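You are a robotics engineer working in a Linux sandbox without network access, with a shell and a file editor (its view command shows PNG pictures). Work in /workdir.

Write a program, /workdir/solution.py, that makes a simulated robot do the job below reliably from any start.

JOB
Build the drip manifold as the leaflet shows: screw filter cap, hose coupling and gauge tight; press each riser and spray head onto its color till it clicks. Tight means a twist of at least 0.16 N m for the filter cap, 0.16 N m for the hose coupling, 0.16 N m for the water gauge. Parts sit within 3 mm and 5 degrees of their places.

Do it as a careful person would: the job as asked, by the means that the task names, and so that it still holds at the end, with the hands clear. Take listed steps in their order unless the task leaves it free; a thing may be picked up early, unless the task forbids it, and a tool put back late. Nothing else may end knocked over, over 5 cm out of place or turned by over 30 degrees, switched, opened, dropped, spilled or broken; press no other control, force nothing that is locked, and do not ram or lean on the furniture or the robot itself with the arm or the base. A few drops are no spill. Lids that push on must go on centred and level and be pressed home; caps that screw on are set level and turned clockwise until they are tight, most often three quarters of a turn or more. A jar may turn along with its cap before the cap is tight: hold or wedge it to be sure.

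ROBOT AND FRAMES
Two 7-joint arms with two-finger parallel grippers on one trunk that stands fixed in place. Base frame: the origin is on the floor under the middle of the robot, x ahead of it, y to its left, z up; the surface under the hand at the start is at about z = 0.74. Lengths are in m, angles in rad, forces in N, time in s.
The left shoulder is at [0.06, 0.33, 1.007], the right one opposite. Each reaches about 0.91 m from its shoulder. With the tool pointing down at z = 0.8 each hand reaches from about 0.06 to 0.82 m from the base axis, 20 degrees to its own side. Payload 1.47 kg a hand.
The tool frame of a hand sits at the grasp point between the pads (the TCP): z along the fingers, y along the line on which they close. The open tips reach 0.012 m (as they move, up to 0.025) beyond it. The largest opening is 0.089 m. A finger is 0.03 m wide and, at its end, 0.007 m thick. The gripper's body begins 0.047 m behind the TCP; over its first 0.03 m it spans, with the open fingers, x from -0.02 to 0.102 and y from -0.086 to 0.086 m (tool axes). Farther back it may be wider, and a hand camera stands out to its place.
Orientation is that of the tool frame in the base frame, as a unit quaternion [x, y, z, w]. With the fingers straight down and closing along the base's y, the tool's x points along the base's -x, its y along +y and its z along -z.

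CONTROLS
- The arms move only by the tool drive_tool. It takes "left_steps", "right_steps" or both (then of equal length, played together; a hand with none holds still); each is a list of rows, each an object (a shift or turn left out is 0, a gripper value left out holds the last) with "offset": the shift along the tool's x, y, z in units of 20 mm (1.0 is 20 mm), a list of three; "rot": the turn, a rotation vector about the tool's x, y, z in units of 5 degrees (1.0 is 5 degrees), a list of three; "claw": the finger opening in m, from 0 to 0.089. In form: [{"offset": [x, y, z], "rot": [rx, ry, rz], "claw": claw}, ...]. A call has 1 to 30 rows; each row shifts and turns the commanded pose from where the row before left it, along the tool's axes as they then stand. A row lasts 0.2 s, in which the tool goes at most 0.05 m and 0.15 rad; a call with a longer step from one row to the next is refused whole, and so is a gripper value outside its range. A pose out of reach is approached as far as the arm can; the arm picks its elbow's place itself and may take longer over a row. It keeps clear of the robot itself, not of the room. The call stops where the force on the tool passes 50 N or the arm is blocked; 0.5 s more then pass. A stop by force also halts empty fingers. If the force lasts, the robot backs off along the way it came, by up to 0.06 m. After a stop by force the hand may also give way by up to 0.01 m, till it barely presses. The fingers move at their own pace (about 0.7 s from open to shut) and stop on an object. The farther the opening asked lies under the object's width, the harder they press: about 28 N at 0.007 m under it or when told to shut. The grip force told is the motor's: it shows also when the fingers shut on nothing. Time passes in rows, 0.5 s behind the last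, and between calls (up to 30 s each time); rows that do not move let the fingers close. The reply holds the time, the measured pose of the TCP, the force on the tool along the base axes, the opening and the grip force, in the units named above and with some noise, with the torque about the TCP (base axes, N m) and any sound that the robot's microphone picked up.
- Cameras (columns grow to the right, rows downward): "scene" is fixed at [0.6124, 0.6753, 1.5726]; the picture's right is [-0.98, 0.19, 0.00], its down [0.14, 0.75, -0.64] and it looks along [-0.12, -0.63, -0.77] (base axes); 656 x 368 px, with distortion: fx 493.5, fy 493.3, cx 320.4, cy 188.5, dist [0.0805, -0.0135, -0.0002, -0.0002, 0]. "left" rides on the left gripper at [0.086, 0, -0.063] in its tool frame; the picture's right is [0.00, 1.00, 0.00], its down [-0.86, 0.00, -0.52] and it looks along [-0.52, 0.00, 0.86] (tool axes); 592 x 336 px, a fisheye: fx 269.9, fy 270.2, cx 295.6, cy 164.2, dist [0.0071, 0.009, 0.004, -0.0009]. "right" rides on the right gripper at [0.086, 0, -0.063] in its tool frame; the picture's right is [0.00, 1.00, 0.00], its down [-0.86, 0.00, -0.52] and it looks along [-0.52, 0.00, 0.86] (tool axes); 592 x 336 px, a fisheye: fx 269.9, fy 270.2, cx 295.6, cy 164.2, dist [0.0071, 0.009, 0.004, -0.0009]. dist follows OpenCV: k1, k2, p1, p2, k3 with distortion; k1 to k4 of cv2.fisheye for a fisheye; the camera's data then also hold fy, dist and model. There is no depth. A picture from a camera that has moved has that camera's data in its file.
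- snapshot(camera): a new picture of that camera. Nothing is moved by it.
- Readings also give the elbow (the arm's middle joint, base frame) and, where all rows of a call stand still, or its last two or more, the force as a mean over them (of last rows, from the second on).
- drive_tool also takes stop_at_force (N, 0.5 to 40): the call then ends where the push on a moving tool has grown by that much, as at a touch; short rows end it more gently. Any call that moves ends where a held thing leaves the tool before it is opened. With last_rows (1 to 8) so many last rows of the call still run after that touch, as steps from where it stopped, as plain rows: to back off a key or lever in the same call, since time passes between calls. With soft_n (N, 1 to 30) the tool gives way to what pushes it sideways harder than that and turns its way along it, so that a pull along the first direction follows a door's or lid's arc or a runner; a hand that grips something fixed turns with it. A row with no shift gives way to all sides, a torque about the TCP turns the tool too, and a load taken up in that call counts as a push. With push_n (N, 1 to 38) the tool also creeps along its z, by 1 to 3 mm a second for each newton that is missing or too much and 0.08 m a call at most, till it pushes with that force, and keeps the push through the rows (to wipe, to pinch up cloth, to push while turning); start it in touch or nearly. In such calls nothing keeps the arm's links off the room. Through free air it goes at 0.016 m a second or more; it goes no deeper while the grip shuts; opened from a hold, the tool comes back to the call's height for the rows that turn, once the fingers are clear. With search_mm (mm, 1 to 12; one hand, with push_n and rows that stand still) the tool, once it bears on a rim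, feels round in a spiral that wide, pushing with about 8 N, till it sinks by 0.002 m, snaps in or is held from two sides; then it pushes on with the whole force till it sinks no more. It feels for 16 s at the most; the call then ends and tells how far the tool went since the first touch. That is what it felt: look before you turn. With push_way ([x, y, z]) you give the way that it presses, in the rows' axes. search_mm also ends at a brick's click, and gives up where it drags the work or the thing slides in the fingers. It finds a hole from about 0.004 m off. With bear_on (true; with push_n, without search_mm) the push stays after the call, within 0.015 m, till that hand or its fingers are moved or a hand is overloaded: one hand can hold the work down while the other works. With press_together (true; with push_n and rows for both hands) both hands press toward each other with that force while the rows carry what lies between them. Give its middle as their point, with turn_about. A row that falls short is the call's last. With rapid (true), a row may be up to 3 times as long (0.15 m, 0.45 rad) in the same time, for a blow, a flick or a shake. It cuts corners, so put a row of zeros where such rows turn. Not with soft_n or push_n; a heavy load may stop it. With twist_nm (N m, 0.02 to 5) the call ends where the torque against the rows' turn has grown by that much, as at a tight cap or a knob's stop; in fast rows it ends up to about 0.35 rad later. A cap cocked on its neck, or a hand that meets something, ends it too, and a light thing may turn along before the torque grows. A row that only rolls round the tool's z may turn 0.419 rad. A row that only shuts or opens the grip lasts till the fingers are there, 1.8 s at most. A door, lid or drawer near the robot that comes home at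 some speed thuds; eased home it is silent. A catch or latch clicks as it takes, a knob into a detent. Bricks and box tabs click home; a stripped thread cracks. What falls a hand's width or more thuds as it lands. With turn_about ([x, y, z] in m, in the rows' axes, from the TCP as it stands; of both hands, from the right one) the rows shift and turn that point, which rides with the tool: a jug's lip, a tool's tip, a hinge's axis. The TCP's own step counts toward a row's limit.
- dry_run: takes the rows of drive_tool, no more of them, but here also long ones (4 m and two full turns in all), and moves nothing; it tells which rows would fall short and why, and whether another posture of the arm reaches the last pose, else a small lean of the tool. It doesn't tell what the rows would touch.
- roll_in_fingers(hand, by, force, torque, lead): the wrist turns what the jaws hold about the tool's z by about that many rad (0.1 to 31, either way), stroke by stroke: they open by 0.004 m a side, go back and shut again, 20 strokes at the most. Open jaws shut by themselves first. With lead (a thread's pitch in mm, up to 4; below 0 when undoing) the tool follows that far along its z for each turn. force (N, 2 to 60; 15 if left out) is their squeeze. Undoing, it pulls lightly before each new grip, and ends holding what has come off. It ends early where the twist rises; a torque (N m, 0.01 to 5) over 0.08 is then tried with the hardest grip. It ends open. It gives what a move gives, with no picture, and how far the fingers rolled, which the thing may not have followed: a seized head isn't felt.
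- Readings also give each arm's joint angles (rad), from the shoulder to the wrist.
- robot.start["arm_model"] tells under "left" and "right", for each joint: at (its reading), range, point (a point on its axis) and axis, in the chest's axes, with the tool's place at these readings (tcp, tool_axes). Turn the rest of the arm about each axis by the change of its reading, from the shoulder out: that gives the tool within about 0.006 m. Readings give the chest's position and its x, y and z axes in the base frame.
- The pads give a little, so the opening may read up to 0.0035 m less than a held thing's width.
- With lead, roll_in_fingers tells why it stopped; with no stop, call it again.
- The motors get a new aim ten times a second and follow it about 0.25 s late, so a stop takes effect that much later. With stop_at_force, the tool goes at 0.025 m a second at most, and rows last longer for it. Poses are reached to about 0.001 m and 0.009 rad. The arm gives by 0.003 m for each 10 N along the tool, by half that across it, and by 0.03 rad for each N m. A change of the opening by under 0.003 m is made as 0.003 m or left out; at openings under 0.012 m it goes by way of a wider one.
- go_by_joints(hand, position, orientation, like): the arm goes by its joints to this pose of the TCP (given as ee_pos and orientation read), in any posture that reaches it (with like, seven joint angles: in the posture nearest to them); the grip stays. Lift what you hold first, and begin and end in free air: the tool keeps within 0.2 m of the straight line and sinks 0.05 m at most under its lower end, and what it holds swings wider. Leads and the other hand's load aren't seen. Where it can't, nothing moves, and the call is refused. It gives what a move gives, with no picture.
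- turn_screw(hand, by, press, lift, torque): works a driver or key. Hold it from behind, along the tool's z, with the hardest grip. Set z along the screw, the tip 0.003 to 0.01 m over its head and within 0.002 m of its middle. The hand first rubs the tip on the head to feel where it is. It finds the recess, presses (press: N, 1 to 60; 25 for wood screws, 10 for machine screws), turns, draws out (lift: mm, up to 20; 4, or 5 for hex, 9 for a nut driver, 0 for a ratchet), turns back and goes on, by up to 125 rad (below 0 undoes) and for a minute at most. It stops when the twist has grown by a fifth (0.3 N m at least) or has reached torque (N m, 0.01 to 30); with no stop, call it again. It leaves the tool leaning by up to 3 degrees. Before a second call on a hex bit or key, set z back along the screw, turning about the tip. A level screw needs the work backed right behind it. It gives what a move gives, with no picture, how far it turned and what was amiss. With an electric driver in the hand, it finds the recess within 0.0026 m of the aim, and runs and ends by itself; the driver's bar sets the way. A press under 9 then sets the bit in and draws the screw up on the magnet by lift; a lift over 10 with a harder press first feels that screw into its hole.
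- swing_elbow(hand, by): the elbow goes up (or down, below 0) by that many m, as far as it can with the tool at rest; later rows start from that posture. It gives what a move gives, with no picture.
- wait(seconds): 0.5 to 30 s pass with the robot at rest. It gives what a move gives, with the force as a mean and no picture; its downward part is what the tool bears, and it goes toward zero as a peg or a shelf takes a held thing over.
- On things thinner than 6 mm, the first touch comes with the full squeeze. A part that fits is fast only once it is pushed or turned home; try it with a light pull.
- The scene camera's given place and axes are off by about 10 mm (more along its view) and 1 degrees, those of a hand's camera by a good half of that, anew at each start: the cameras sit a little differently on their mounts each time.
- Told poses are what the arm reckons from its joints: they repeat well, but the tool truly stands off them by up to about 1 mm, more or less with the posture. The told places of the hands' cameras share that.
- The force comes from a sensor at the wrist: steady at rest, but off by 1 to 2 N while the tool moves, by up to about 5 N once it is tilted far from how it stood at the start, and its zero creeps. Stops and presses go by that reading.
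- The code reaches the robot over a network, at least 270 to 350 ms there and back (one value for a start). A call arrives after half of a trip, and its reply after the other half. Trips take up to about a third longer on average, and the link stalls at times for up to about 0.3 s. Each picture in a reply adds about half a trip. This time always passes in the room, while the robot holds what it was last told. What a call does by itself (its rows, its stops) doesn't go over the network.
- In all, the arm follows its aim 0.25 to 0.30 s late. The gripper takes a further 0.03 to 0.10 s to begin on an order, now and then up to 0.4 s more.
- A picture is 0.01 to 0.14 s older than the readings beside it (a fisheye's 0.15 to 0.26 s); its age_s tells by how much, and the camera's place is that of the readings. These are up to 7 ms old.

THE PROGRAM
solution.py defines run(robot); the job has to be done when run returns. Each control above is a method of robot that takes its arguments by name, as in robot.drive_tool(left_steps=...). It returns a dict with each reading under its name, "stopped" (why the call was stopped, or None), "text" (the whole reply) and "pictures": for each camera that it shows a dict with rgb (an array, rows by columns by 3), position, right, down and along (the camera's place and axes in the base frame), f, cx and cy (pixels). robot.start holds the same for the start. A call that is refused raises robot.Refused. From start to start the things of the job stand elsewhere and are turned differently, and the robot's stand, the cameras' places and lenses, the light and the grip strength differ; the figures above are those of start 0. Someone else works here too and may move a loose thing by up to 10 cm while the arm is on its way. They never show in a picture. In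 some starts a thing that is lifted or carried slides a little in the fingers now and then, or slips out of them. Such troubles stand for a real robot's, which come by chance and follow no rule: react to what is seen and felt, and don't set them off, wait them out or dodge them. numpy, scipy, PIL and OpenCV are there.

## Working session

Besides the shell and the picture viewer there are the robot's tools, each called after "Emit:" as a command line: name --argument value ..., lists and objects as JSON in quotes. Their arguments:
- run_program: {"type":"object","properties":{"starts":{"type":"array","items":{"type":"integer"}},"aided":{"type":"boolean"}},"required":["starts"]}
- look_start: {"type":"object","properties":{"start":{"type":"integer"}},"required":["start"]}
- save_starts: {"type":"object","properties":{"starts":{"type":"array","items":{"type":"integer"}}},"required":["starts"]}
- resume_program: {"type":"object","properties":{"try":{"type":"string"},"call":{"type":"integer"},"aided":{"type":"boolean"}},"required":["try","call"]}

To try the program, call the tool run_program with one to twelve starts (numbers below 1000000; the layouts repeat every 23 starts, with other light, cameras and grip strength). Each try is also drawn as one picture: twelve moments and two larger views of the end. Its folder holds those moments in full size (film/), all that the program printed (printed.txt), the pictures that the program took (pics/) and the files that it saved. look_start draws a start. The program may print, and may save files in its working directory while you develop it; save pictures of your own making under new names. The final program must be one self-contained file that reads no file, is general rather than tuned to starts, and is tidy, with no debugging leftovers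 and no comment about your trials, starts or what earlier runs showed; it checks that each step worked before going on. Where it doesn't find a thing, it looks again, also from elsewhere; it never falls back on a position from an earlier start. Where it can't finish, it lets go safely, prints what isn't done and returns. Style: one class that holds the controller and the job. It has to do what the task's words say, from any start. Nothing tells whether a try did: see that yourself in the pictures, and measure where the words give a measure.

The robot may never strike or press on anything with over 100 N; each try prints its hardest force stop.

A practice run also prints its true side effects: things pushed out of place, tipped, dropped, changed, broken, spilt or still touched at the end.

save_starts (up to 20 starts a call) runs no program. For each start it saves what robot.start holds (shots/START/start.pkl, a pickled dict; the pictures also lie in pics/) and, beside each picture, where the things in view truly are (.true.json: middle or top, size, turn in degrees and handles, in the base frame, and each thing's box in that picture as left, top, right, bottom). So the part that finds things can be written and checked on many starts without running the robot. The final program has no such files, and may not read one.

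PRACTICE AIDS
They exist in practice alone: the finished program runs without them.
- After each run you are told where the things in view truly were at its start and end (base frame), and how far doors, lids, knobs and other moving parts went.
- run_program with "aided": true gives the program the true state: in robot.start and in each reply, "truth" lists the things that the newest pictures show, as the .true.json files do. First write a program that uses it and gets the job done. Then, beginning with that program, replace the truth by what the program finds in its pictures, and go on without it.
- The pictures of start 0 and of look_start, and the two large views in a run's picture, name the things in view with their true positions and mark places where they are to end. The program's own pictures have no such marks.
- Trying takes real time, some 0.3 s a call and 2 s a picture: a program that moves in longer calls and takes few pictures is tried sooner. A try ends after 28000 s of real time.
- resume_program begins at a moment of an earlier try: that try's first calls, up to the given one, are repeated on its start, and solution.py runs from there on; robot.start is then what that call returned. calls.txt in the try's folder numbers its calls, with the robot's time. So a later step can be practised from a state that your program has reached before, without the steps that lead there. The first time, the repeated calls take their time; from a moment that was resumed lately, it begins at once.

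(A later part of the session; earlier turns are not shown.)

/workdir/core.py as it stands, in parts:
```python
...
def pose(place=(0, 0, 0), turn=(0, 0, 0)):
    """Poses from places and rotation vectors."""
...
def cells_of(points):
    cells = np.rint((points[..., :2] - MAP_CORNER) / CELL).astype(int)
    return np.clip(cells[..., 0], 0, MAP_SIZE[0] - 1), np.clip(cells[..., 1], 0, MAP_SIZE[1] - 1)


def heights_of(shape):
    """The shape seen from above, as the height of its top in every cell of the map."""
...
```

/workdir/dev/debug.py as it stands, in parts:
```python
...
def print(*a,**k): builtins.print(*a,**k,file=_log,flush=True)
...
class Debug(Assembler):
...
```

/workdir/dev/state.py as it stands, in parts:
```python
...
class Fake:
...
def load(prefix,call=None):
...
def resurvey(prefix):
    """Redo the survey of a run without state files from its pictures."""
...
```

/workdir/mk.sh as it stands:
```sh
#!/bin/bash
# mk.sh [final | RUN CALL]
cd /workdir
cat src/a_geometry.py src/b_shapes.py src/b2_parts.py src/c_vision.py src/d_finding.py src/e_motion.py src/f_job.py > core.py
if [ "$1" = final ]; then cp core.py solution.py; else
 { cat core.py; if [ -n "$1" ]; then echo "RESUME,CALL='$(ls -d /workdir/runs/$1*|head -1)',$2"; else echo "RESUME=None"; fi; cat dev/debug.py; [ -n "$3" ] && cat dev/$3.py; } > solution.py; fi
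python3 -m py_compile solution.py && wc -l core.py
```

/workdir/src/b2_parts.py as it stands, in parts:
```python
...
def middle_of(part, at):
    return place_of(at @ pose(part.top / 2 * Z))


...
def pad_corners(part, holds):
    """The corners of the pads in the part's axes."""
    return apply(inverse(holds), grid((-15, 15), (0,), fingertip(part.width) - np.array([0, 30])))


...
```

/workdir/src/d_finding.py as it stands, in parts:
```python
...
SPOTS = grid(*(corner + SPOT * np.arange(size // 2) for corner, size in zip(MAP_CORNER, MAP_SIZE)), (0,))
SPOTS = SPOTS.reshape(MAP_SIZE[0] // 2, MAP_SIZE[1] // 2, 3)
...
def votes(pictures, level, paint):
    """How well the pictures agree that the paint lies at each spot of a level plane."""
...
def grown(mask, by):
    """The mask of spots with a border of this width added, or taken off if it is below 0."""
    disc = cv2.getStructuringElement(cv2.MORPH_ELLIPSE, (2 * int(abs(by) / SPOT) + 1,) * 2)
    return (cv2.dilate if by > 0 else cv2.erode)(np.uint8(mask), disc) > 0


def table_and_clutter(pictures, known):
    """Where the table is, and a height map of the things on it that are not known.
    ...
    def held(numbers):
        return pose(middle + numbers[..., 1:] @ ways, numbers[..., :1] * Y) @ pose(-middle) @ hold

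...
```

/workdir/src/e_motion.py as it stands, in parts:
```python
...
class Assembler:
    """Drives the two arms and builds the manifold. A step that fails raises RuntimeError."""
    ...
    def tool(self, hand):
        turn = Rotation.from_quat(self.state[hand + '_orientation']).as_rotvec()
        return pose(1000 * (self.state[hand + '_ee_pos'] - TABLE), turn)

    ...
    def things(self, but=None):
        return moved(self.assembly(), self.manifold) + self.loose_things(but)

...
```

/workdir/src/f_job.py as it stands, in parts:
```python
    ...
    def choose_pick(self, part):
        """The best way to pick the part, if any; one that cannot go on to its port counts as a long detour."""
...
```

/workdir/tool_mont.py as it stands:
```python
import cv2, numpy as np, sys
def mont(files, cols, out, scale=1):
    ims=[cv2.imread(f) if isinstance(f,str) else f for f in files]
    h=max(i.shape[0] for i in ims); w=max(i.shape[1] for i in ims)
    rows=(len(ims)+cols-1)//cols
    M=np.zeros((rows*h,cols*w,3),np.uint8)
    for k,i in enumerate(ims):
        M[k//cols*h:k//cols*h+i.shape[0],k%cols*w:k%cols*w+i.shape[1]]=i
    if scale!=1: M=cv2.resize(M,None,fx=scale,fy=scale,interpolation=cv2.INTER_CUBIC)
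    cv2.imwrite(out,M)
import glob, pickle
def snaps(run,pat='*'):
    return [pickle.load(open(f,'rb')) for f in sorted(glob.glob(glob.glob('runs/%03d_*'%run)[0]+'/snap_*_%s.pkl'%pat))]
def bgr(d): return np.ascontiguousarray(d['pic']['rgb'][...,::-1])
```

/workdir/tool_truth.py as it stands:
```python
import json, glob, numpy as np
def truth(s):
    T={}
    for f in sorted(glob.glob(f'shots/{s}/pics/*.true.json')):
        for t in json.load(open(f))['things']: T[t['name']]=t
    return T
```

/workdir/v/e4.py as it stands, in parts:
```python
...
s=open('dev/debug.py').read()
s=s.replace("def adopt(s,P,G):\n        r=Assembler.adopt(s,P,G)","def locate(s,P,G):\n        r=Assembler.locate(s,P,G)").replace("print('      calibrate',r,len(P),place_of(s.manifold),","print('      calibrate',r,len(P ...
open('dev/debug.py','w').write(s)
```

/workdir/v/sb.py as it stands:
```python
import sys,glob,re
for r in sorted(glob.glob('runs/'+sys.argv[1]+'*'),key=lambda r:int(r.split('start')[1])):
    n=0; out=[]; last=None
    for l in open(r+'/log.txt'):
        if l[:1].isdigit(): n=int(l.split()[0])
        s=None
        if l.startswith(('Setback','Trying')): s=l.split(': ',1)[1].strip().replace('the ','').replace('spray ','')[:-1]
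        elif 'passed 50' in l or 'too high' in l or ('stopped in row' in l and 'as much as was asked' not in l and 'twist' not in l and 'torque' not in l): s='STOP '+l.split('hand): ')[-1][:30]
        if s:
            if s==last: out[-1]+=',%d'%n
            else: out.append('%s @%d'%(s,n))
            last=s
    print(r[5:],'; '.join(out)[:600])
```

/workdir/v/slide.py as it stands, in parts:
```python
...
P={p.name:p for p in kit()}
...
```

```bash
cd /workdir && cat > v/clut.py <<'EOF'
import sys
exec(open('dev/state.py').read())
for run in sys.argv[1:]:
    A=resurvey(run); P=A.pics; known=A.things()
    new=A.clutter[::2,::2]>0
    explained=grown(heights_of(known)[::2,::2]>0,20)
    old=grown(grown(grown((votes(P,52,'white')>0.5)&table_and_clutter(P,known)[0]&~explained,8),-20),16)
    out=[]
    n,l,st,c=cv2.connectedComponentsWithStats(np.uint8(old))
    for k in range(1,n): out.append((tuple(int(v) for v in SPOTS[int(c[k][1]),int(c[k][0]),:2]),int(st[k,4]*16),round(float(new[l==k].mean()),2)))
    print(run,out,[p.name for p in A.parts if p.state!='loose'],flush=True)
EOF
(./py v/clut.py $(for s in 212 213 214 215 216 217 218 219 220 221 222 230; do echo 052_start$s; done) > v/c1.txt 2>&1 & ./py v/clut.py $(for s in 200 201 202 203 204 205 206 207 208 209 210 211; do echo 047_start$s; done) > v/c2.txt 2>&1; wait); cat v/c1.txt v/c2.txt
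```

```text
052_start212 [((644, 552), 1632, 1.0), ((880, -176), 5056, 0.0)] []
052_start213 [((596, 636), 8000, 1.0), ((644, 404), 1760, 1.0), ((880, -308), 4240, 0.0), ((876, 352), 3552, 0.0), ((880, 220), 1648, 0.0)] []
052_start214 [((616, 552), 5360, 0.0), ((640, 356), 1824, 1.0)] []
052_start215 [((596, 648), 4016, 0.55), ((640, 452), 1648, 1.0), ((880, -228), 1328, 0.0)] []
052_start216 [((692, 648), 2992, 0.3), ((740, 452), 1808, 1.0), ((968, -280), 6800, 0.23), ((1068, 548), 3536, 0.99)] []
052_start217 [((640, 552), 1664, 1.0), ((772, 616), 7376, 0.0), ((876, -172), 5440, 0.0)] []
052_start218 [((636, -400), 4304, 0.0), ((988, 288), 1648, 1.0), ((1084, 288), 1680, 1.0), ((1084, 464), 2160, 1.0)] []
052_start219 [((604, 680), 1536, 1.0), ((644, 500), 1344, 1.0), ((868, 428), 6704, 0.0), ((884, -240), 2128, 0.0)] []
052_start220 [((604, 648), 3616, 0.0), ((640, 452), 1696, 1.0), ((868, -304), 6224, 0.0)] ['filter screen']
052_start221 [((576, 672), 2960, 1.0), ((644, 404), 1728, 1.0)] []
052_start222 [((592, 556), 1808, 1.0), ((812, -176), 7200, 0.2), ((828, 496), 4736, 0.0)] []
052_start230 [((988, 288), 1616, 1.0), ((1084, 296), 1760, 1.0), ((1084, 456), 1616, 1.0)] ['filter screen']
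047_start200 [((740, 552), 1760, 1.0), ((856, 632), 12432, 1.0), ((968, -168), 12080, 0.12), ((1072, 680), 1632, 0.94)] []
047_start201 [((624, 680), 2944, 0.82), ((640, 500), 1648, 1.0), ((872, -216), 4624, 0.0), ((876, 392), 3488, 0.0)] []
047_start202 [((668, 680), 3168, 0.87), ((692, 500), 1632, 1.0), ((912, -244), 1456, 0.0)] []
047_start203 [((644, 532), 1168, 1.0), ((692, 352), 1808, 1.0), ((700, 552), 1968, 0.0), ((924, -380), 4768, 0.0)] []
047_start204 [((616, 636), 12592, 0.93), ((644, 404), 1808, 1.0), ((876, -328), 4592, 0.0), ((872, 204), 912, 0.0), ((876, 288), 3920, 0.0)] []
047_start205 [((592, 556), 1696, 1.0), ((820, -184), 4640, 0.0), ((828, 448), 2496, 0.0)] []
047_start206 [((644, 552), 1632, 1.0), ((864, -196), 8944, 0.25)] []
047_start207 [((988, 292), 1856, 1.0), ((1080, 300), 2000, 1.0)] ['filter screen']
047_start208 [((644, 536), 1168, 0.78), ((692, 356), 1776, 1.0), ((712, 552), 912, 0.0)] []
047_start209 [((592, 552), 1728, 1.0), ((828, -196), 4176, 0.0), ((832, 468), 2096, 0.0)] []
047_start210 [((580, 608), 912, 0.0), ((640, 404), 1488, 1.0), ((872, -288), 7008, 0.0)] []
047_start211 [((652, 548), 3744, 0.0), ((692, 352), 1856, 1.0), ((920, -356), 3488, 0.0)] []
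```

```bash
cd /workdir && cat > v/s218b.py <<'EOF'
exec(open('dev/state.py').read())
A=Assembler(Fake(pickle.load(open('shots/11/start.pkl','rb')))); d=pickle.load(open('v/A218.pkl','rb')); vars(A).update(d)
A.clutter=A.clutter.copy(); i,j=cells_of(np.array([636.,-400])); cv2.ellipse(A.clutter,(int(j),int(i)),(28,13),45,0,360,55,-1)
part=A.P['red riser']
for n in (0,2,4,4,4,4):
    A.setbacks=n; t=time.time(); w=A.choose_pick(part); print(n,w.hand,w.width,w.opening,w.clutter,w.direct,w.tool[:3,2],middle_of(part,w.hold),pad_corners(part,w.hold[None])[...,2].min().round(1),'%.1fs'%(time.time()-t))
EOF
./py v/s218b.py
cat > dev/fake.py <<'EOF'

Debug.setbacks_shown=0
_ch=Debug.choices
def _choices(s,*a):
    keep=s.setbacks; s.setbacks=4
    try: return _ch(s,*a)
    finally: s.setbacks=keep
Debug.choices=_choices
_faked=set(); _chk=Debug.check_hold
def _check(s,p):
    name=s.held.part.name
    if name in('red spray head','yellow spray head') and (name not in _faked or getattr(s.held,'fake',0)):
        if name not in _faked:
            _faked.add(name); s.held.fake=1; s.held.hold=pose((0,0,-16))@s.held.hold; s.held.direct=name[0]=='r'; print('FAKED',name)
        return
    _chk(s,p)
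Debug.check_hold=_check
EOF
./mk.sh "" "" fake
```

```text
0 right 12.5 19.5 True False [ 0.07  0.08 -0.99] [-17.25   0.    22.06] 35.2 0.8s
2 right 17.6 24.6 True False [ 0.23  0.27 -0.93] [17.56  0.   18.92] -0.0 0.8s
4 right 17.6 24.6 True False [ 0.49  0.35 -0.8 ] [20.26  0.   15.79] -2.2 0.8s
4 right 17.6 24.6 True False [ 0.23  0.27 -0.93] [17.56  0.   18.92] -0.0 0.8s
4 right 12.5 19.5 True False [ 0.07  0.08 -0.99] [-15.5    0.    22.06] 33.5 0.8s
4 right 17.6 27.6 True False [ 0.28  0.22 -0.93] [17.56  0.   18.92] -0.0 0.8s
1884 core.py
```

Emit:
run_program --starts '[213,218,216,221]' --aided true

```text
start 213: the program ran to its end; ended at 1122 s after 566 calls; force stops 0; side effects: none; picture: runs/055_start213/film.png
truly, at the start (base frame, m): drip manifold middle [0.632, -0.035, 0.78], turned -90.0 degrees; filter screen middle [0.581, 0.256, 0.763], turned -107.0 degrees; filter cap middle [0.758, 0.28, 0.754], turned -127.0 degrees; hose coupling middle [0.419, 0.031, 0.753], turned -23.0 degrees; water gauge middle [0.525, 0.065, 0.759], turned -76.0 degrees; red riser middle [0.48, -0.205, 0.748], turned 166.0 degrees; red spray head middle [0.472, -0.021, 0.748], turned -146.0 degrees; yellow riser middle [0.647, -0.313, 0.787], turned -92.0 degrees; yellow spray head middle [0.438, -0.221, 0.748], turned 91.0 degrees; green riser middle [0.485, -0.309, 0.795], turned -92.0 degrees; green spray head middle [0.522, -0.125, 0.748], turned -39.0 degrees; blue riser middle [0.593, -0.312, 0.802], turned -92.0 degrees; blue spray head middle [0.749, -0.349, 0.748], turned 154.0 degrees; gauge block middle [0.49, 0.052, 0.748], turned -62.0 degrees; riser block middle [0.566, -0.311, 0.749], turned -92.0 degrees; manifold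 leaflet middle [0.794, -0.029, 0.873], turned -89.0 degrees
truly, at the end (base frame, m): drip manifold middle [0.633, -0.034, 0.78], turned -90.0 degrees; filter cap middle [0.633, 0.051, 0.824], turned 40.0 degrees; hose coupling middle [0.632, 0.116, 0.822], turned 18.0 degrees; water gauge middle [0.633, -0.019, 0.813], turned 149.0 degrees; red riser middle [0.633, -0.074, 0.823], turned -176.0 degrees; red spray head middle [0.691, -0.067, 0.754], turned 84.0 degrees; yellow spray head middle [0.438, -0.221, 0.748], turned 91.0 degrees; blue riser middle [0.633, -0.185, 0.846], turned 15.0 degrees; blue spray head middle [0.749, -0.349, 0.748], turned 154.0 degrees; end cap middle [0.47, 0.5, 0.747], turned -90.0 degrees; thumb nut middle [0.49, 0.413, 0.747], turned -90.0 degrees; chain sprocket middle [0.548, 0.515, 0.749], turned -90.0 degrees; thumb nut middle [0.56, 0.433, 0.747], turned -90.0 degrees; shaft bridge middle [0.475, 0.695, 0.745], turned -90.0 degrees
Not done: red spray head, yellow spray head, green spray head, blue spray head.
END t 1122.1 cpu 138 rss 147

start 218: the program ran to its end; ended at 1264 s after 645 calls; force stops 0; side effects: none; picture: runs/055_start218/film.png
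truly, at the start (base frame, m): drip manifold middle [0.67, -0.012, 0.78], turned -135.0 degrees; filter screen middle [0.841, 0.364, 0.763], turned -162.0 degrees; filter cap middle [0.606, 0.093, 0.754], turned 108.0 degrees; hose coupling middle [0.792, 0.216, 0.753], turned -142.0 degrees; water gauge middle [0.454, -0.045, 0.759], turned -117.0 degrees; red riser middle [0.59, -0.338, 0.748], turned -63.0 degrees; red spray head middle [0.567, -0.294, 0.748], turned -21.0 degrees; yellow riser middle [0.465, -0.199, 0.787], turned -123.0 degrees; yellow spray head middle [0.509, 0.03, 0.748], turned -125.0 degrees; green riser middle [0.329, -0.11, 0.795], turned -123.0 degrees; green spray head middle [0.469, -0.114, 0.748], turned 169.0 degrees; blue riser middle [0.419, -0.169, 0.802], turned -123.0 degrees; blue spray head middle [0.736, 0.174, 0.748], turned -170.0 degrees; gauge block middle [0.654, 0.152, 0.748], turned -135.0 degrees; riser block middle [0.397, -0.155, 0.749], turned -123.0 degrees
truly, at the end (base frame, m): drip manifold middle [0.67, -0.009, 0.78], turned -135.0 degrees; filter cap middle [0.731, 0.051, 0.824], turned -68.0 degrees; hose coupling middle [0.777, 0.097, 0.822], turned 125.0 degrees; water gauge middle [0.681, 0.001, 0.813], turned 138.0 degrees; red riser middle [0.642, -0.038, 0.823], turned 119.0 degrees; red spray head middle [0.637, -0.128, 0.748], turned 129.0 degrees; yellow riser middle [0.616, -0.064, 0.831], turned 28.0 degrees; yellow spray head middle [0.509, 0.03, 0.748], turned -125.0 degrees; green riser middle [0.59, -0.09, 0.838], turned 117.0 degrees; green spray head middle [0.469, -0.114, 0.748], turned 169.0 degrees; blue riser middle [0.563, -0.116, 0.846], turned 163.0 degrees; blue spray head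 middle [0.736, 0.174, 0.748], turned -170.0 degrees
Not done: red spray head, yellow spray head, green spray head, blue spray head.
END t 1263.4 cpu 89 rss 147

start 216: the program ran to its end; ended at 1287 s after 668 calls; force stops 0; side effects: none; picture: runs/055_start216/film.png
truly, at the start (base frame, m): drip manifold middle [0.702, -0.007, 0.78], turned -92.0 degrees; filter screen middle [0.723, 0.243, 0.763], turned 81.0 degrees; filter cap middle [0.718, 0.35, 0.754], turned -179.0 degrees; hose coupling middle [0.624, 0.324, 0.753], turned -163.0 degrees; water gauge middle [0.592, 0.199, 0.759], turned -19.0 degrees; red riser middle [0.594, -0.157, 0.748], turned -102.0 degrees; red spray head middle [0.595, -0.318, 0.748], turned 70.0 degrees; yellow riser middle [0.737, -0.254, 0.787], turned -95.0 degrees; yellow spray head middle [0.59, 0.049, 0.748], turned -128.0 degrees; green riser middle [0.576, -0.24, 0.795], turned -95.0 degrees; green spray head middle [0.875, -0.268, 0.748], turned 105.0 degrees; blue riser middle [0.683, -0.249, 0.802], turned -95.0 degrees; blue spray head middle [0.536, 0.067, 0.748], turned 27.0 degrees; gauge block middle [0.605, 0.12, 0.748], turned -90.0 degrees
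truly, at the end (base frame, m): drip manifold middle [0.699, -0.005, 0.78], turned -92.0 degrees; filter cap middle [0.701, 0.08, 0.824], turned -111.0 degrees; hose coupling middle [0.703, 0.145, 0.822], turned 131.0 degrees; water gauge middle [0.699, 0.01, 0.813], turned 104.0 degrees; red riser middle [0.698, -0.045, 0.823], turned 151.0 degrees; red spray head middle [0.698, -0.045, 0.858], turned 146.0 degrees; yellow riser middle [0.697, -0.082, 0.831], turned 99.0 degrees; yellow spray head middle [0.697, -0.082, 0.874], turned 162.0 degrees; green riser middle [0.696, -0.119, 0.838], turned -69.0 degrees; green spray head middle [0.696, -0.119, 0.888], turned -166.0 degrees; blue riser middle [0.695, -0.156, 0.846], turned 170.0 degrees; blue spray head middle [0.695, -0.156, 0.903], turned -167.0 degrees; end cap middle [0.57, 0.55, 0.747], turned -90.0 degrees; thumb nut middle [0.59, 0.463, 0.747], turned -90.0 degrees
The manifold is built.
END t 1286.4 cpu 54 rss 147

start 221: the program ran to its end; ended at 1223 s after 660 calls; force stops 0; side effects: none; picture: runs/055_start221/film.png
truly, at the start (base frame, m): drip manifold middle [0.632, -0.035, 0.78], turned -90.0 degrees; filter screen middle [0.549, 0.257, 0.763], turned 68.0 degrees; filter cap middle [0.639, 0.31, 0.754], turned 139.0 degrees; hose coupling middle [0.542, -0.074, 0.753], turned 174.0 degrees; water gauge middle [0.449, 0.291, 0.759], turned 4.0 degrees; red riser middle [0.48, -0.134, 0.748], turned -115.0 degrees; red spray head middle [0.53, -0.172, 0.748], turned 51.0 degrees; yellow riser middle [0.657, -0.332, 0.787], turned -95.0 degrees; yellow spray head middle [0.493, -0.088, 0.748], turned 9.0 degrees; green riser middle [0.496, -0.316,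 0.795], turned -95.0 degrees; green spray head middle [0.796, -0.292, 0.748], turned -53.0 degrees; blue riser middle [0.603, -0.327, 0.802], turned -95.0 degrees; blue spray head middle [0.598, 0.175, 0.748], turned 84.0 degrees; gauge block middle [0.505, 0.07, 0.748], turned -90.0 degrees; riser block middle [0.576, -0.324, 0.749], turned -95.0 degrees; thumb nut middle [0.49, 0.413, 0.747], turned -90.0 degrees
truly, at the end (base frame, m): drip manifold middle [0.631, -0.032, 0.78], turned -90.0 degrees; filter cap middle [0.631, 0.053, 0.824], turned 90.0 degrees; hose coupling middle [0.631, 0.118, 0.822], turned 172.0 degrees; water gauge middle [0.631, -0.017, 0.813], turned -10.0 degrees; red riser middle [0.631, -0.072, 0.823], turned -179.0 degrees; red spray head middle [0.631, -0.072, 0.858], turned -166.0 degrees; yellow riser middle [0.631, -0.109, 0.831], turned -169.0 degrees; yellow spray head middle [0.631, -0.109, 0.873], turned 160.0 degrees; green riser middle [0.63, -0.146, 0.838], turned -66.0 degrees; green spray head middle [0.63, -0.146, 0.888], turned 162.0 degrees; blue riser middle [0.63, -0.183, 0.846], turned -68.0 degrees; blue spray head middle [0.63, -0.183, 0.903], turned -179.0 degrees; end cap middle [0.47, 0.5, 0.747], turned -90.0 degrees; thumb nut middle [0.49, 0.413, 0.747], turned -90.0 degrees; chain sprocket middle [0.548, 0.515, 0.749], turned -90.0 degrees; thumb nut middle [0.56, 0.433, 0.747], turned -90.0 degrees
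The manifold is built.
END t 1222.4 cpu 54 rss 147
```

```bash
cd /workdir; ./py v/sb.py 055 | cut -c1-420; for s in 213 218; do echo "#### $s"; awk '/== red spray head held/{p=1} p' runs/055_start$s/log.txt | grep -v "refit\|^      search" | cut -c1-150 | head -48; done
```

```text
055_start213 STOP the held thing left the tool;  @140; hose coupling slipped from fingers @140; red head is not on its port @449; there is no room to grasp red head @482,517,522,525,528,531,534,537,540,543,546,549,552,555,564
055_start216 red head does not go onto its port @472
055_start218 red head is not on its port @596; there is no room to grasp red head @601,604,607,610,613,616,619,622,625,628,631,634,637,640,643
055_start221 red head does not go onto its port @442
#### 213
== red spray head held call 413 t 775.2 cpu 41
415 l 30  t 782.6 [616.4 -24.6 170.1] F [ 0.1 -0.9  0.1] T [ 0.03 -0.02  0.11] w 16.9 q [ 0.38  0.49  0.41  2.02 -2.23  1.01 -0.12] 
416 l 7  t 784.9 [615.1 -67.2 147.7] F [-0.2 -1.   0.3] T [0.02 0.03 0.12] w 16.9 q -0.447 
417 snapshot left TRUE man [633. -34.] -90.0 TRUE part [635. -72. 152.] 164.0 1
FAKED red spray head
418 l 5 {'stop_at_force': 4} t 787.5 [630.2 -72.2 127.8] F [-0.2 -1.1  0.2] T [0.02 0.   0.15] w 16.9 q -0.442 
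419 snapshot left TRUE man [633. -34.] -90.0 TRUE part [650. -77. 132.] 165.0 1
420 l 2 {'stop_at_force': 4} t 789.2 [631.  -73.  126.8] F [ 0.  -0.8  0.2] T [0.01 0.01 0.11] w 16.9 q -0.443 
421 l 6 {'push_n': 5.2} t 791.3 [630.9 -73.1 109.5] F [ 0.4 -1.1  0.1] T [0.01 0.   0.13] w 16.9 q -0.428 
      foot [  0.67   0.8  -12.5 ] tilt 0.1
422 snapshot left TRUE man [633. -34.] -90.0 TRUE part [650. -79. 114.] 165.0 1
423 l 3  t 793.2 [630.4 -72.8 142.8] F [ 0.5 -0.9  0.1] T [0.01 0.01 0.09] w 16.9 q -0.452 
424 snapshot left TRUE man [633. -34.] -90.0 TRUE part [650. -78. 147.] 164.0 0
425 l 4 {'stop_at_force': 4} t 795.5 [633.5 -72.6 126.4] F [ 0.1 -0.9  0.2] T [0.01 0.   0.12] w 16.9 q -0.44 
426 l 6 {'push_n': 5.2} t 797.5 [633.6 -72.5 110.1] F [ 0.2 -1.2  0.3] T [0.03 0.04 0.14] w 16.9 q -0.424 
      foot [ -0.52   2.16 -11.84] tilt 0.2
427 snapshot left TRUE man [633. -34.] -90.0 TRUE part [653. -78. 114.] 165.0 1
428 l 3  t 799.5 [633.4 -72.4 142.2] F [ 0.2 -1.5  0.2] T [0.02 0.02 0.18] w 16.9 q -0.45 
429 snapshot left TRUE man [633. -34.] -90.0 TRUE part [653. -78. 146.] 165.0 1
430 l 4 {'stop_at_force': 4} t 801.7 [629.7 -73.  126.3] F [ 0.1 -1.4  0.4] T [0.03 0.03 0.18] w 16.9 q -0.435 
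431 l 6 {'push_n': 5.4} t 803.8 [629.6 -73.4 109.3] F [ 0.2 -1.1  0.1] T [0.02 0.   0.13] w 16.9 q -0.421 
      foot [  0.92  -1.24 -12.6 ] tilt 0.1
432 snapshot left TRUE man [633. -34.] -90.0 TRUE part [649. -78. 113.] 165.0 1
433 l 3  t 805.8 [629.3 -72.8 142.7] F [ 0.4 -1.   0.4] T [0.02 0.04 0.11] w 16.9 q -0.447 
434 snapshot left TRUE man [633. -34.] -90.0 TRUE part [649. -78. 147.] 165.0 1
435 l 4 {'stop_at_force': 4} t 808.0 [632.3 -71.  126.4] F [ 0.2 -1.2  0.1] T [0.02 0.   0.14] w 16.9 q -0.428 
436 l 6 {'push_n': 5.1} t 810.0 [632.4 -71.3 121.8] F [ 0. -1.  5.] T [0.   0.05 0.2 ] w 16.9 q -0.419 
      foot [-1.27  1.37 -0.05] tilt 0.3
437 l 6 {'push_n': 10.1} t 812.0 [632.4 -71.2 121.7] F [-0.9 -0.5  9.6] T [-0.03  0.06  0.19] w 16.9 q -0.412 
      foot [-1.34  1.4  -0.13] tilt 0.6
438 l 6 {'push_n': 15.1} t 814.1 [632.3 -71.  121.5] F [ 0.3 -1.5 14.4] T [-0.09  0.04  0.21] w 16.9 q -0.403 
      foot [-1.5   1.35 -0.29] tilt 1.2
439 l 6 {'push_n': 19.1} t 816.1 [632.3 -70.9 121.4] F [ 0.6 -1.6 18.3] T [-0.13  0.03  0.21] w 16.9 q -0.396 
      foot [-1.56  1.4  -0.35] tilt 1.7
440 snapshot left TRUE man [633. -34.] -90.0 TRUE part [651. -76. 126.] 165.0 1
441 l 1  t 818.3 [632.  -70.9 120.7] F [ 0.3 -0.9  0.5] T [0.03 0.05 0.1 ] w 22.9 q -0.394 
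442 l 4  t 820.0 [629.5 -68.4 160.2] F [ 0.3 -1.5  0.1] T [ 0.03 -0.02  0.17] w 22.9 q -0.449 
== red spray head set call 442 t 820.0 cpu 42
444 l 30  t 827.4 [332.7 533.8 321.5] F [ 0.4 -0.8  0.1] T [0.1  0.03 0.  ] w 22.9 q [ 0.03 -0.5  -0.27  2.27 -0.59  1.51 -1.71] 
445 l 7  t 829.6 [288.9 477.  329.7] F [ 0.1 -1.   0.2] T [ 0.15  0.   -0.01] w 22.9 q -1.826 
447 r 19  t 834.8 [635.2 -74.3 196.4] F [-0.3 -0.2  0.2] T [ 0.04 -0.04  0.01] w 0.0 q [ 0.33  0.58  0.13  1.33 -0.08  1.24  0.99] 
448 r 1  t 836.3 [635.2 -74.5 196.3] F [-0.4 -0.3  0.2] T [ 0.05 -0.06  0.  ] w 40.0 q 0.984 
449 snapshot right TRUE man [633. -34.] -90.0 TRUE part [691. -67.  14.] 84.0 109
Setback: the red spray head is not on its port.
== red spray head lost call 449 t 836.3 cpu 42
451 r 3  t 838.6 [628.3 -70.4 230.9] F [-0.2 -0.1  0.8] T [ 0.03 -0.02  0.01] w 40.0 q 1.093 
452 snapshot right TRUE man [633. -34.] -90.0 TRUE part [691. -67.  14.] 84.0 109
454 r 16  t 844.6 [632.  -78.4 229.8] F [-0.2 -0.4 -0.1] T [ 0.07 -0.04  0.  ] w 40.0 q [ 0.02  0.49  0.45  1.46 -0.08  1.13 -0.86] 
#### 218
== red spray head held call 555 t 1054.2 cpu 38
   place [508.   96.    8.3] [ 0.87 -0.5   0.  ] z [ 0.38  0.67 -0.64]
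557 r 30  t 1063.2 [532.6  61.7 268.9] F [-0.2 -1.4  1. ] T [0.01 0.02 0.07] w 21.1 q [-0.27  0.16  1.01  2.13  0.99  0.18 -1.29] 
558 r 10  t 1066.1 [507.6  93.7  88.4] F [ 0.  -1.5  1. ] T [0.03 0.05 0.1 ] w 21.1 q [-0.21  0.93  1.15  2.19  0.67 -0.51 -1.42] 
559 r 3  t 1067.6 [507.4  94.8  39.4] F [-0.1 -1.4  0.9] T [0.03 0.04 0.08] w 21.1 q -1.464 
560 r 8 {'stop_at_force': 3} t 1069.6 [507.1  94.7  27.7] F [ 0.2 -1.6  1.6] T [0.01 0.07 0.12] w 21.1 q -1.459 ["stopped in row 6 (right hand): the f
561 r 1  t 1070.8 [507.1  94.7  27.6] F [ 0.3 -1.5  1.1] T [0.02 0.07 0.13] w 26.4 q -1.459 
562 r 4  t 1072.5 [507.5  94.8  88.1] F [-0.2 -1.3  0.9] T [0.02 0.02 0.06] w 26.4 q -1.412 
== red spray head loose call 562 t 1072.5 cpu 40
   pick left width 16.6 11 slant 85 direct True clutter True z [-0.08  0.04 -1.  ] [ 0.75  0.35 -0.29  1.99  0.12  0.9  -0.13]
564 r 27  t 1079.6 [ 289.  -478.1  330.4] F [-0.3 -0.8  1. ] T [ 0.09 -0.07  0.01] w 26.4 q [-1.01 -0.75  0.29  2.34  0.2   1.52 -2.37] 
566 l 15  t 1084.0 [505.5  96.9  92.7] F [ 0.7  0.1 -0.3] T [-0.03  0.09  0.  ] w 0.0 q [ 0.08  0.38  0.44  1.99 -0.2   0.92  0.1 ] 
567 l 1  t 1085.3 [505.3  97.8  92.7] F [ 0.4  0.2 -0.4] T [-0.04  0.06 -0.01] w 27.9 q 0.103 
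568 snapshot left TRUE man [670.  -9.] -135.0 TRUE part [509.  97.   8.] 60.0 90
      confirm 0.86 [508.31  96.84   8.3 ] moved [ 0.31  0.84 -0.  ] axis [ 0.87 -0.49  0.  ] 1.0
569 l 6 {'stop_at_force': 5} t 1088.7 [506.3  97.9  52.1] F [ 0.1 -0.1  0. ] T [ 0.02  0.01 -0.02] w 27.9 q 0.141 
570 snapshot left TRUE man [670.  -9.] -135.0 TRUE part [509.  97.   8.] 60.0 90
      confirm 0.87 [508.42  96.68   8.3 ] moved [ 0.11 -0.16  0.  ] axis [ 0.87 -0.5   0.  ] 1.0
571 l 4 {'stop_at_force': 5} t 1091.3 [505.9  98.   27.3] F [ 0.2 -0.1 -0.1] T [ 0.01  0.03 -0.01] w 27.9 q 0.171 
572 l 1  t 1092.6 [506.5  98.5  28. ] F [0.3 0.7 1.1] T [ 0.03  0.01 -0.02] w 16.5 q 0.171 
573 snapshot left TRUE man [670.  -9.] -135.0 TRUE part [509.  98.   8.] 61.0 90
574 l 3  t 1094.5 [506.1  98.9  57.8] F [ 0.4  0.2 -0.4] T [-0.03  0.06 -0.01] w 16.5 q 0.143 
== red spray head held call 574 t 1094.5 cpu 41
576 l 29  t 1101.8 [643.5 -16.8 148.9] F [ 0.4  0.  -0.5] T [-0.01 -0.06 -0.01] w 16.5 q [-0.49  1.17  1.03  1.61  0.9   0.78 -2.23] 
577 snapshot left TRUE man [670.  -9.] -135.0 TRUE part [643. -37. 151.] 72.0 1
FAKED red spray head
578 l 5 {'stop_at_force': 4} t 1104.4 [641.9 -31.2 128.9] F [-0.1  0.1 -0.1] T [ 0.05 -0.07  0.06] w 16.5 q -2.262 
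579 snapshot left TRUE man [670.  -9.] -135.0 TRUE part [642. -51. 132.] 72.0 1
580 l 2 {'stop_at_force': 4} t 1106.2 [643.  -31.8 127.2] F [0.  0.1 0. ] T [ 0.06 -0.07  0.06] w 16.5 q -2.257 
581 l 6 {'push_n': 5.0} t 1108.3 [642.6 -32.1 113.5] F [ 0.1  0.1 -0.4] T [ 0.   -0.06  0.03] w 16.5 q -2.274 
      foot [ 0.33  0.37 -9.44] tilt 0.2
582 snapshot left TRUE man [670.  -9.] -135.0 TRUE part [643. -52. 116.] 72.0 0
583 l 3  t 1110.3 [643.1 -32.1 142.9] F [ 0.1 -0.1 -0.1] T [ 0.04 -0.06  0.03] w 16.5 q -2.238 
584 snapshot left TRUE man [670.  -9.] -135.0 TRUE part [643. -52. 145.] 72.0 0
585 l 3 {'stop_at_force': 4} t 1112.5 [644.4 -32.  128. ] F [ 0.3  0.1 -0.2] T [ 0.03 -0.06  0.  ] w 16.5 q -2.255 
586 l 6 {'push_n': 4.8} t 1114.6 [644.  -32.  122.2] F [-1.3  1.3  5.6] T [ 0.05  0.01 -0.02] w 16.5 q -2.264 
      foot [-0.45  1.28 -0.7 ] tilt 0.4
587 l 6 {'push_n': 9.8} t 1116.6 [643.9 -31.9 122.1] F [-0.3  0.2  9.3] T [ 0.02  0.02 -0.02] w 16.5 q -2.269 
      foot [-0.43  1.18 -0.77] tilt 0.8
588 l 6 {'push_n': 14.8} t 1118.7 [643.7 -31.9 121.9] F [ 0.   1.1 14.5] T [ 0.    0.05 -0.01] w 16.5 q -2.274 
      foot [-0.29  1.06 -0.97] tilt 0.9
589 l 6 {'push_n': 18.8} t 1120.8 [642.5 -31.3 113.7] F [-2.4  1.6 17. ] T [-0.19 -0.04  0.01] w 16.5 q -2.304 
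      foot [ 0.12 -0.1  -9.13] tilt 1.7
590 snapshot left TRUE man [670.  -9.] -135.0 TRUE part [643. -51. 117.] 72.0 3
591 l 1  t 1123.0 [642.6 -31.4 113.5] F [ 0.2 -0.1  0.1] T [ 0.07 -0.06  0.02] w 22.4 q -2.306 
592 l 4  t 1124.7 [642.  -30.2 155.5] F [ 0.4 -0.2 -0.6] T [-0.02 -0.07 -0.02] w 22.4 q -2.229 
== red spray head set call 592 t 1124.7 cpu 41
594 l 27  t 1131.5 [641.8 -35.9 197.1] F [ 0.7 -0.1  0.1] T [ 0.    0.08 -0.01] w 22.4 q [ 0.55  0.89  0.03  0.81 -0.02  1.44  0.84] 
```

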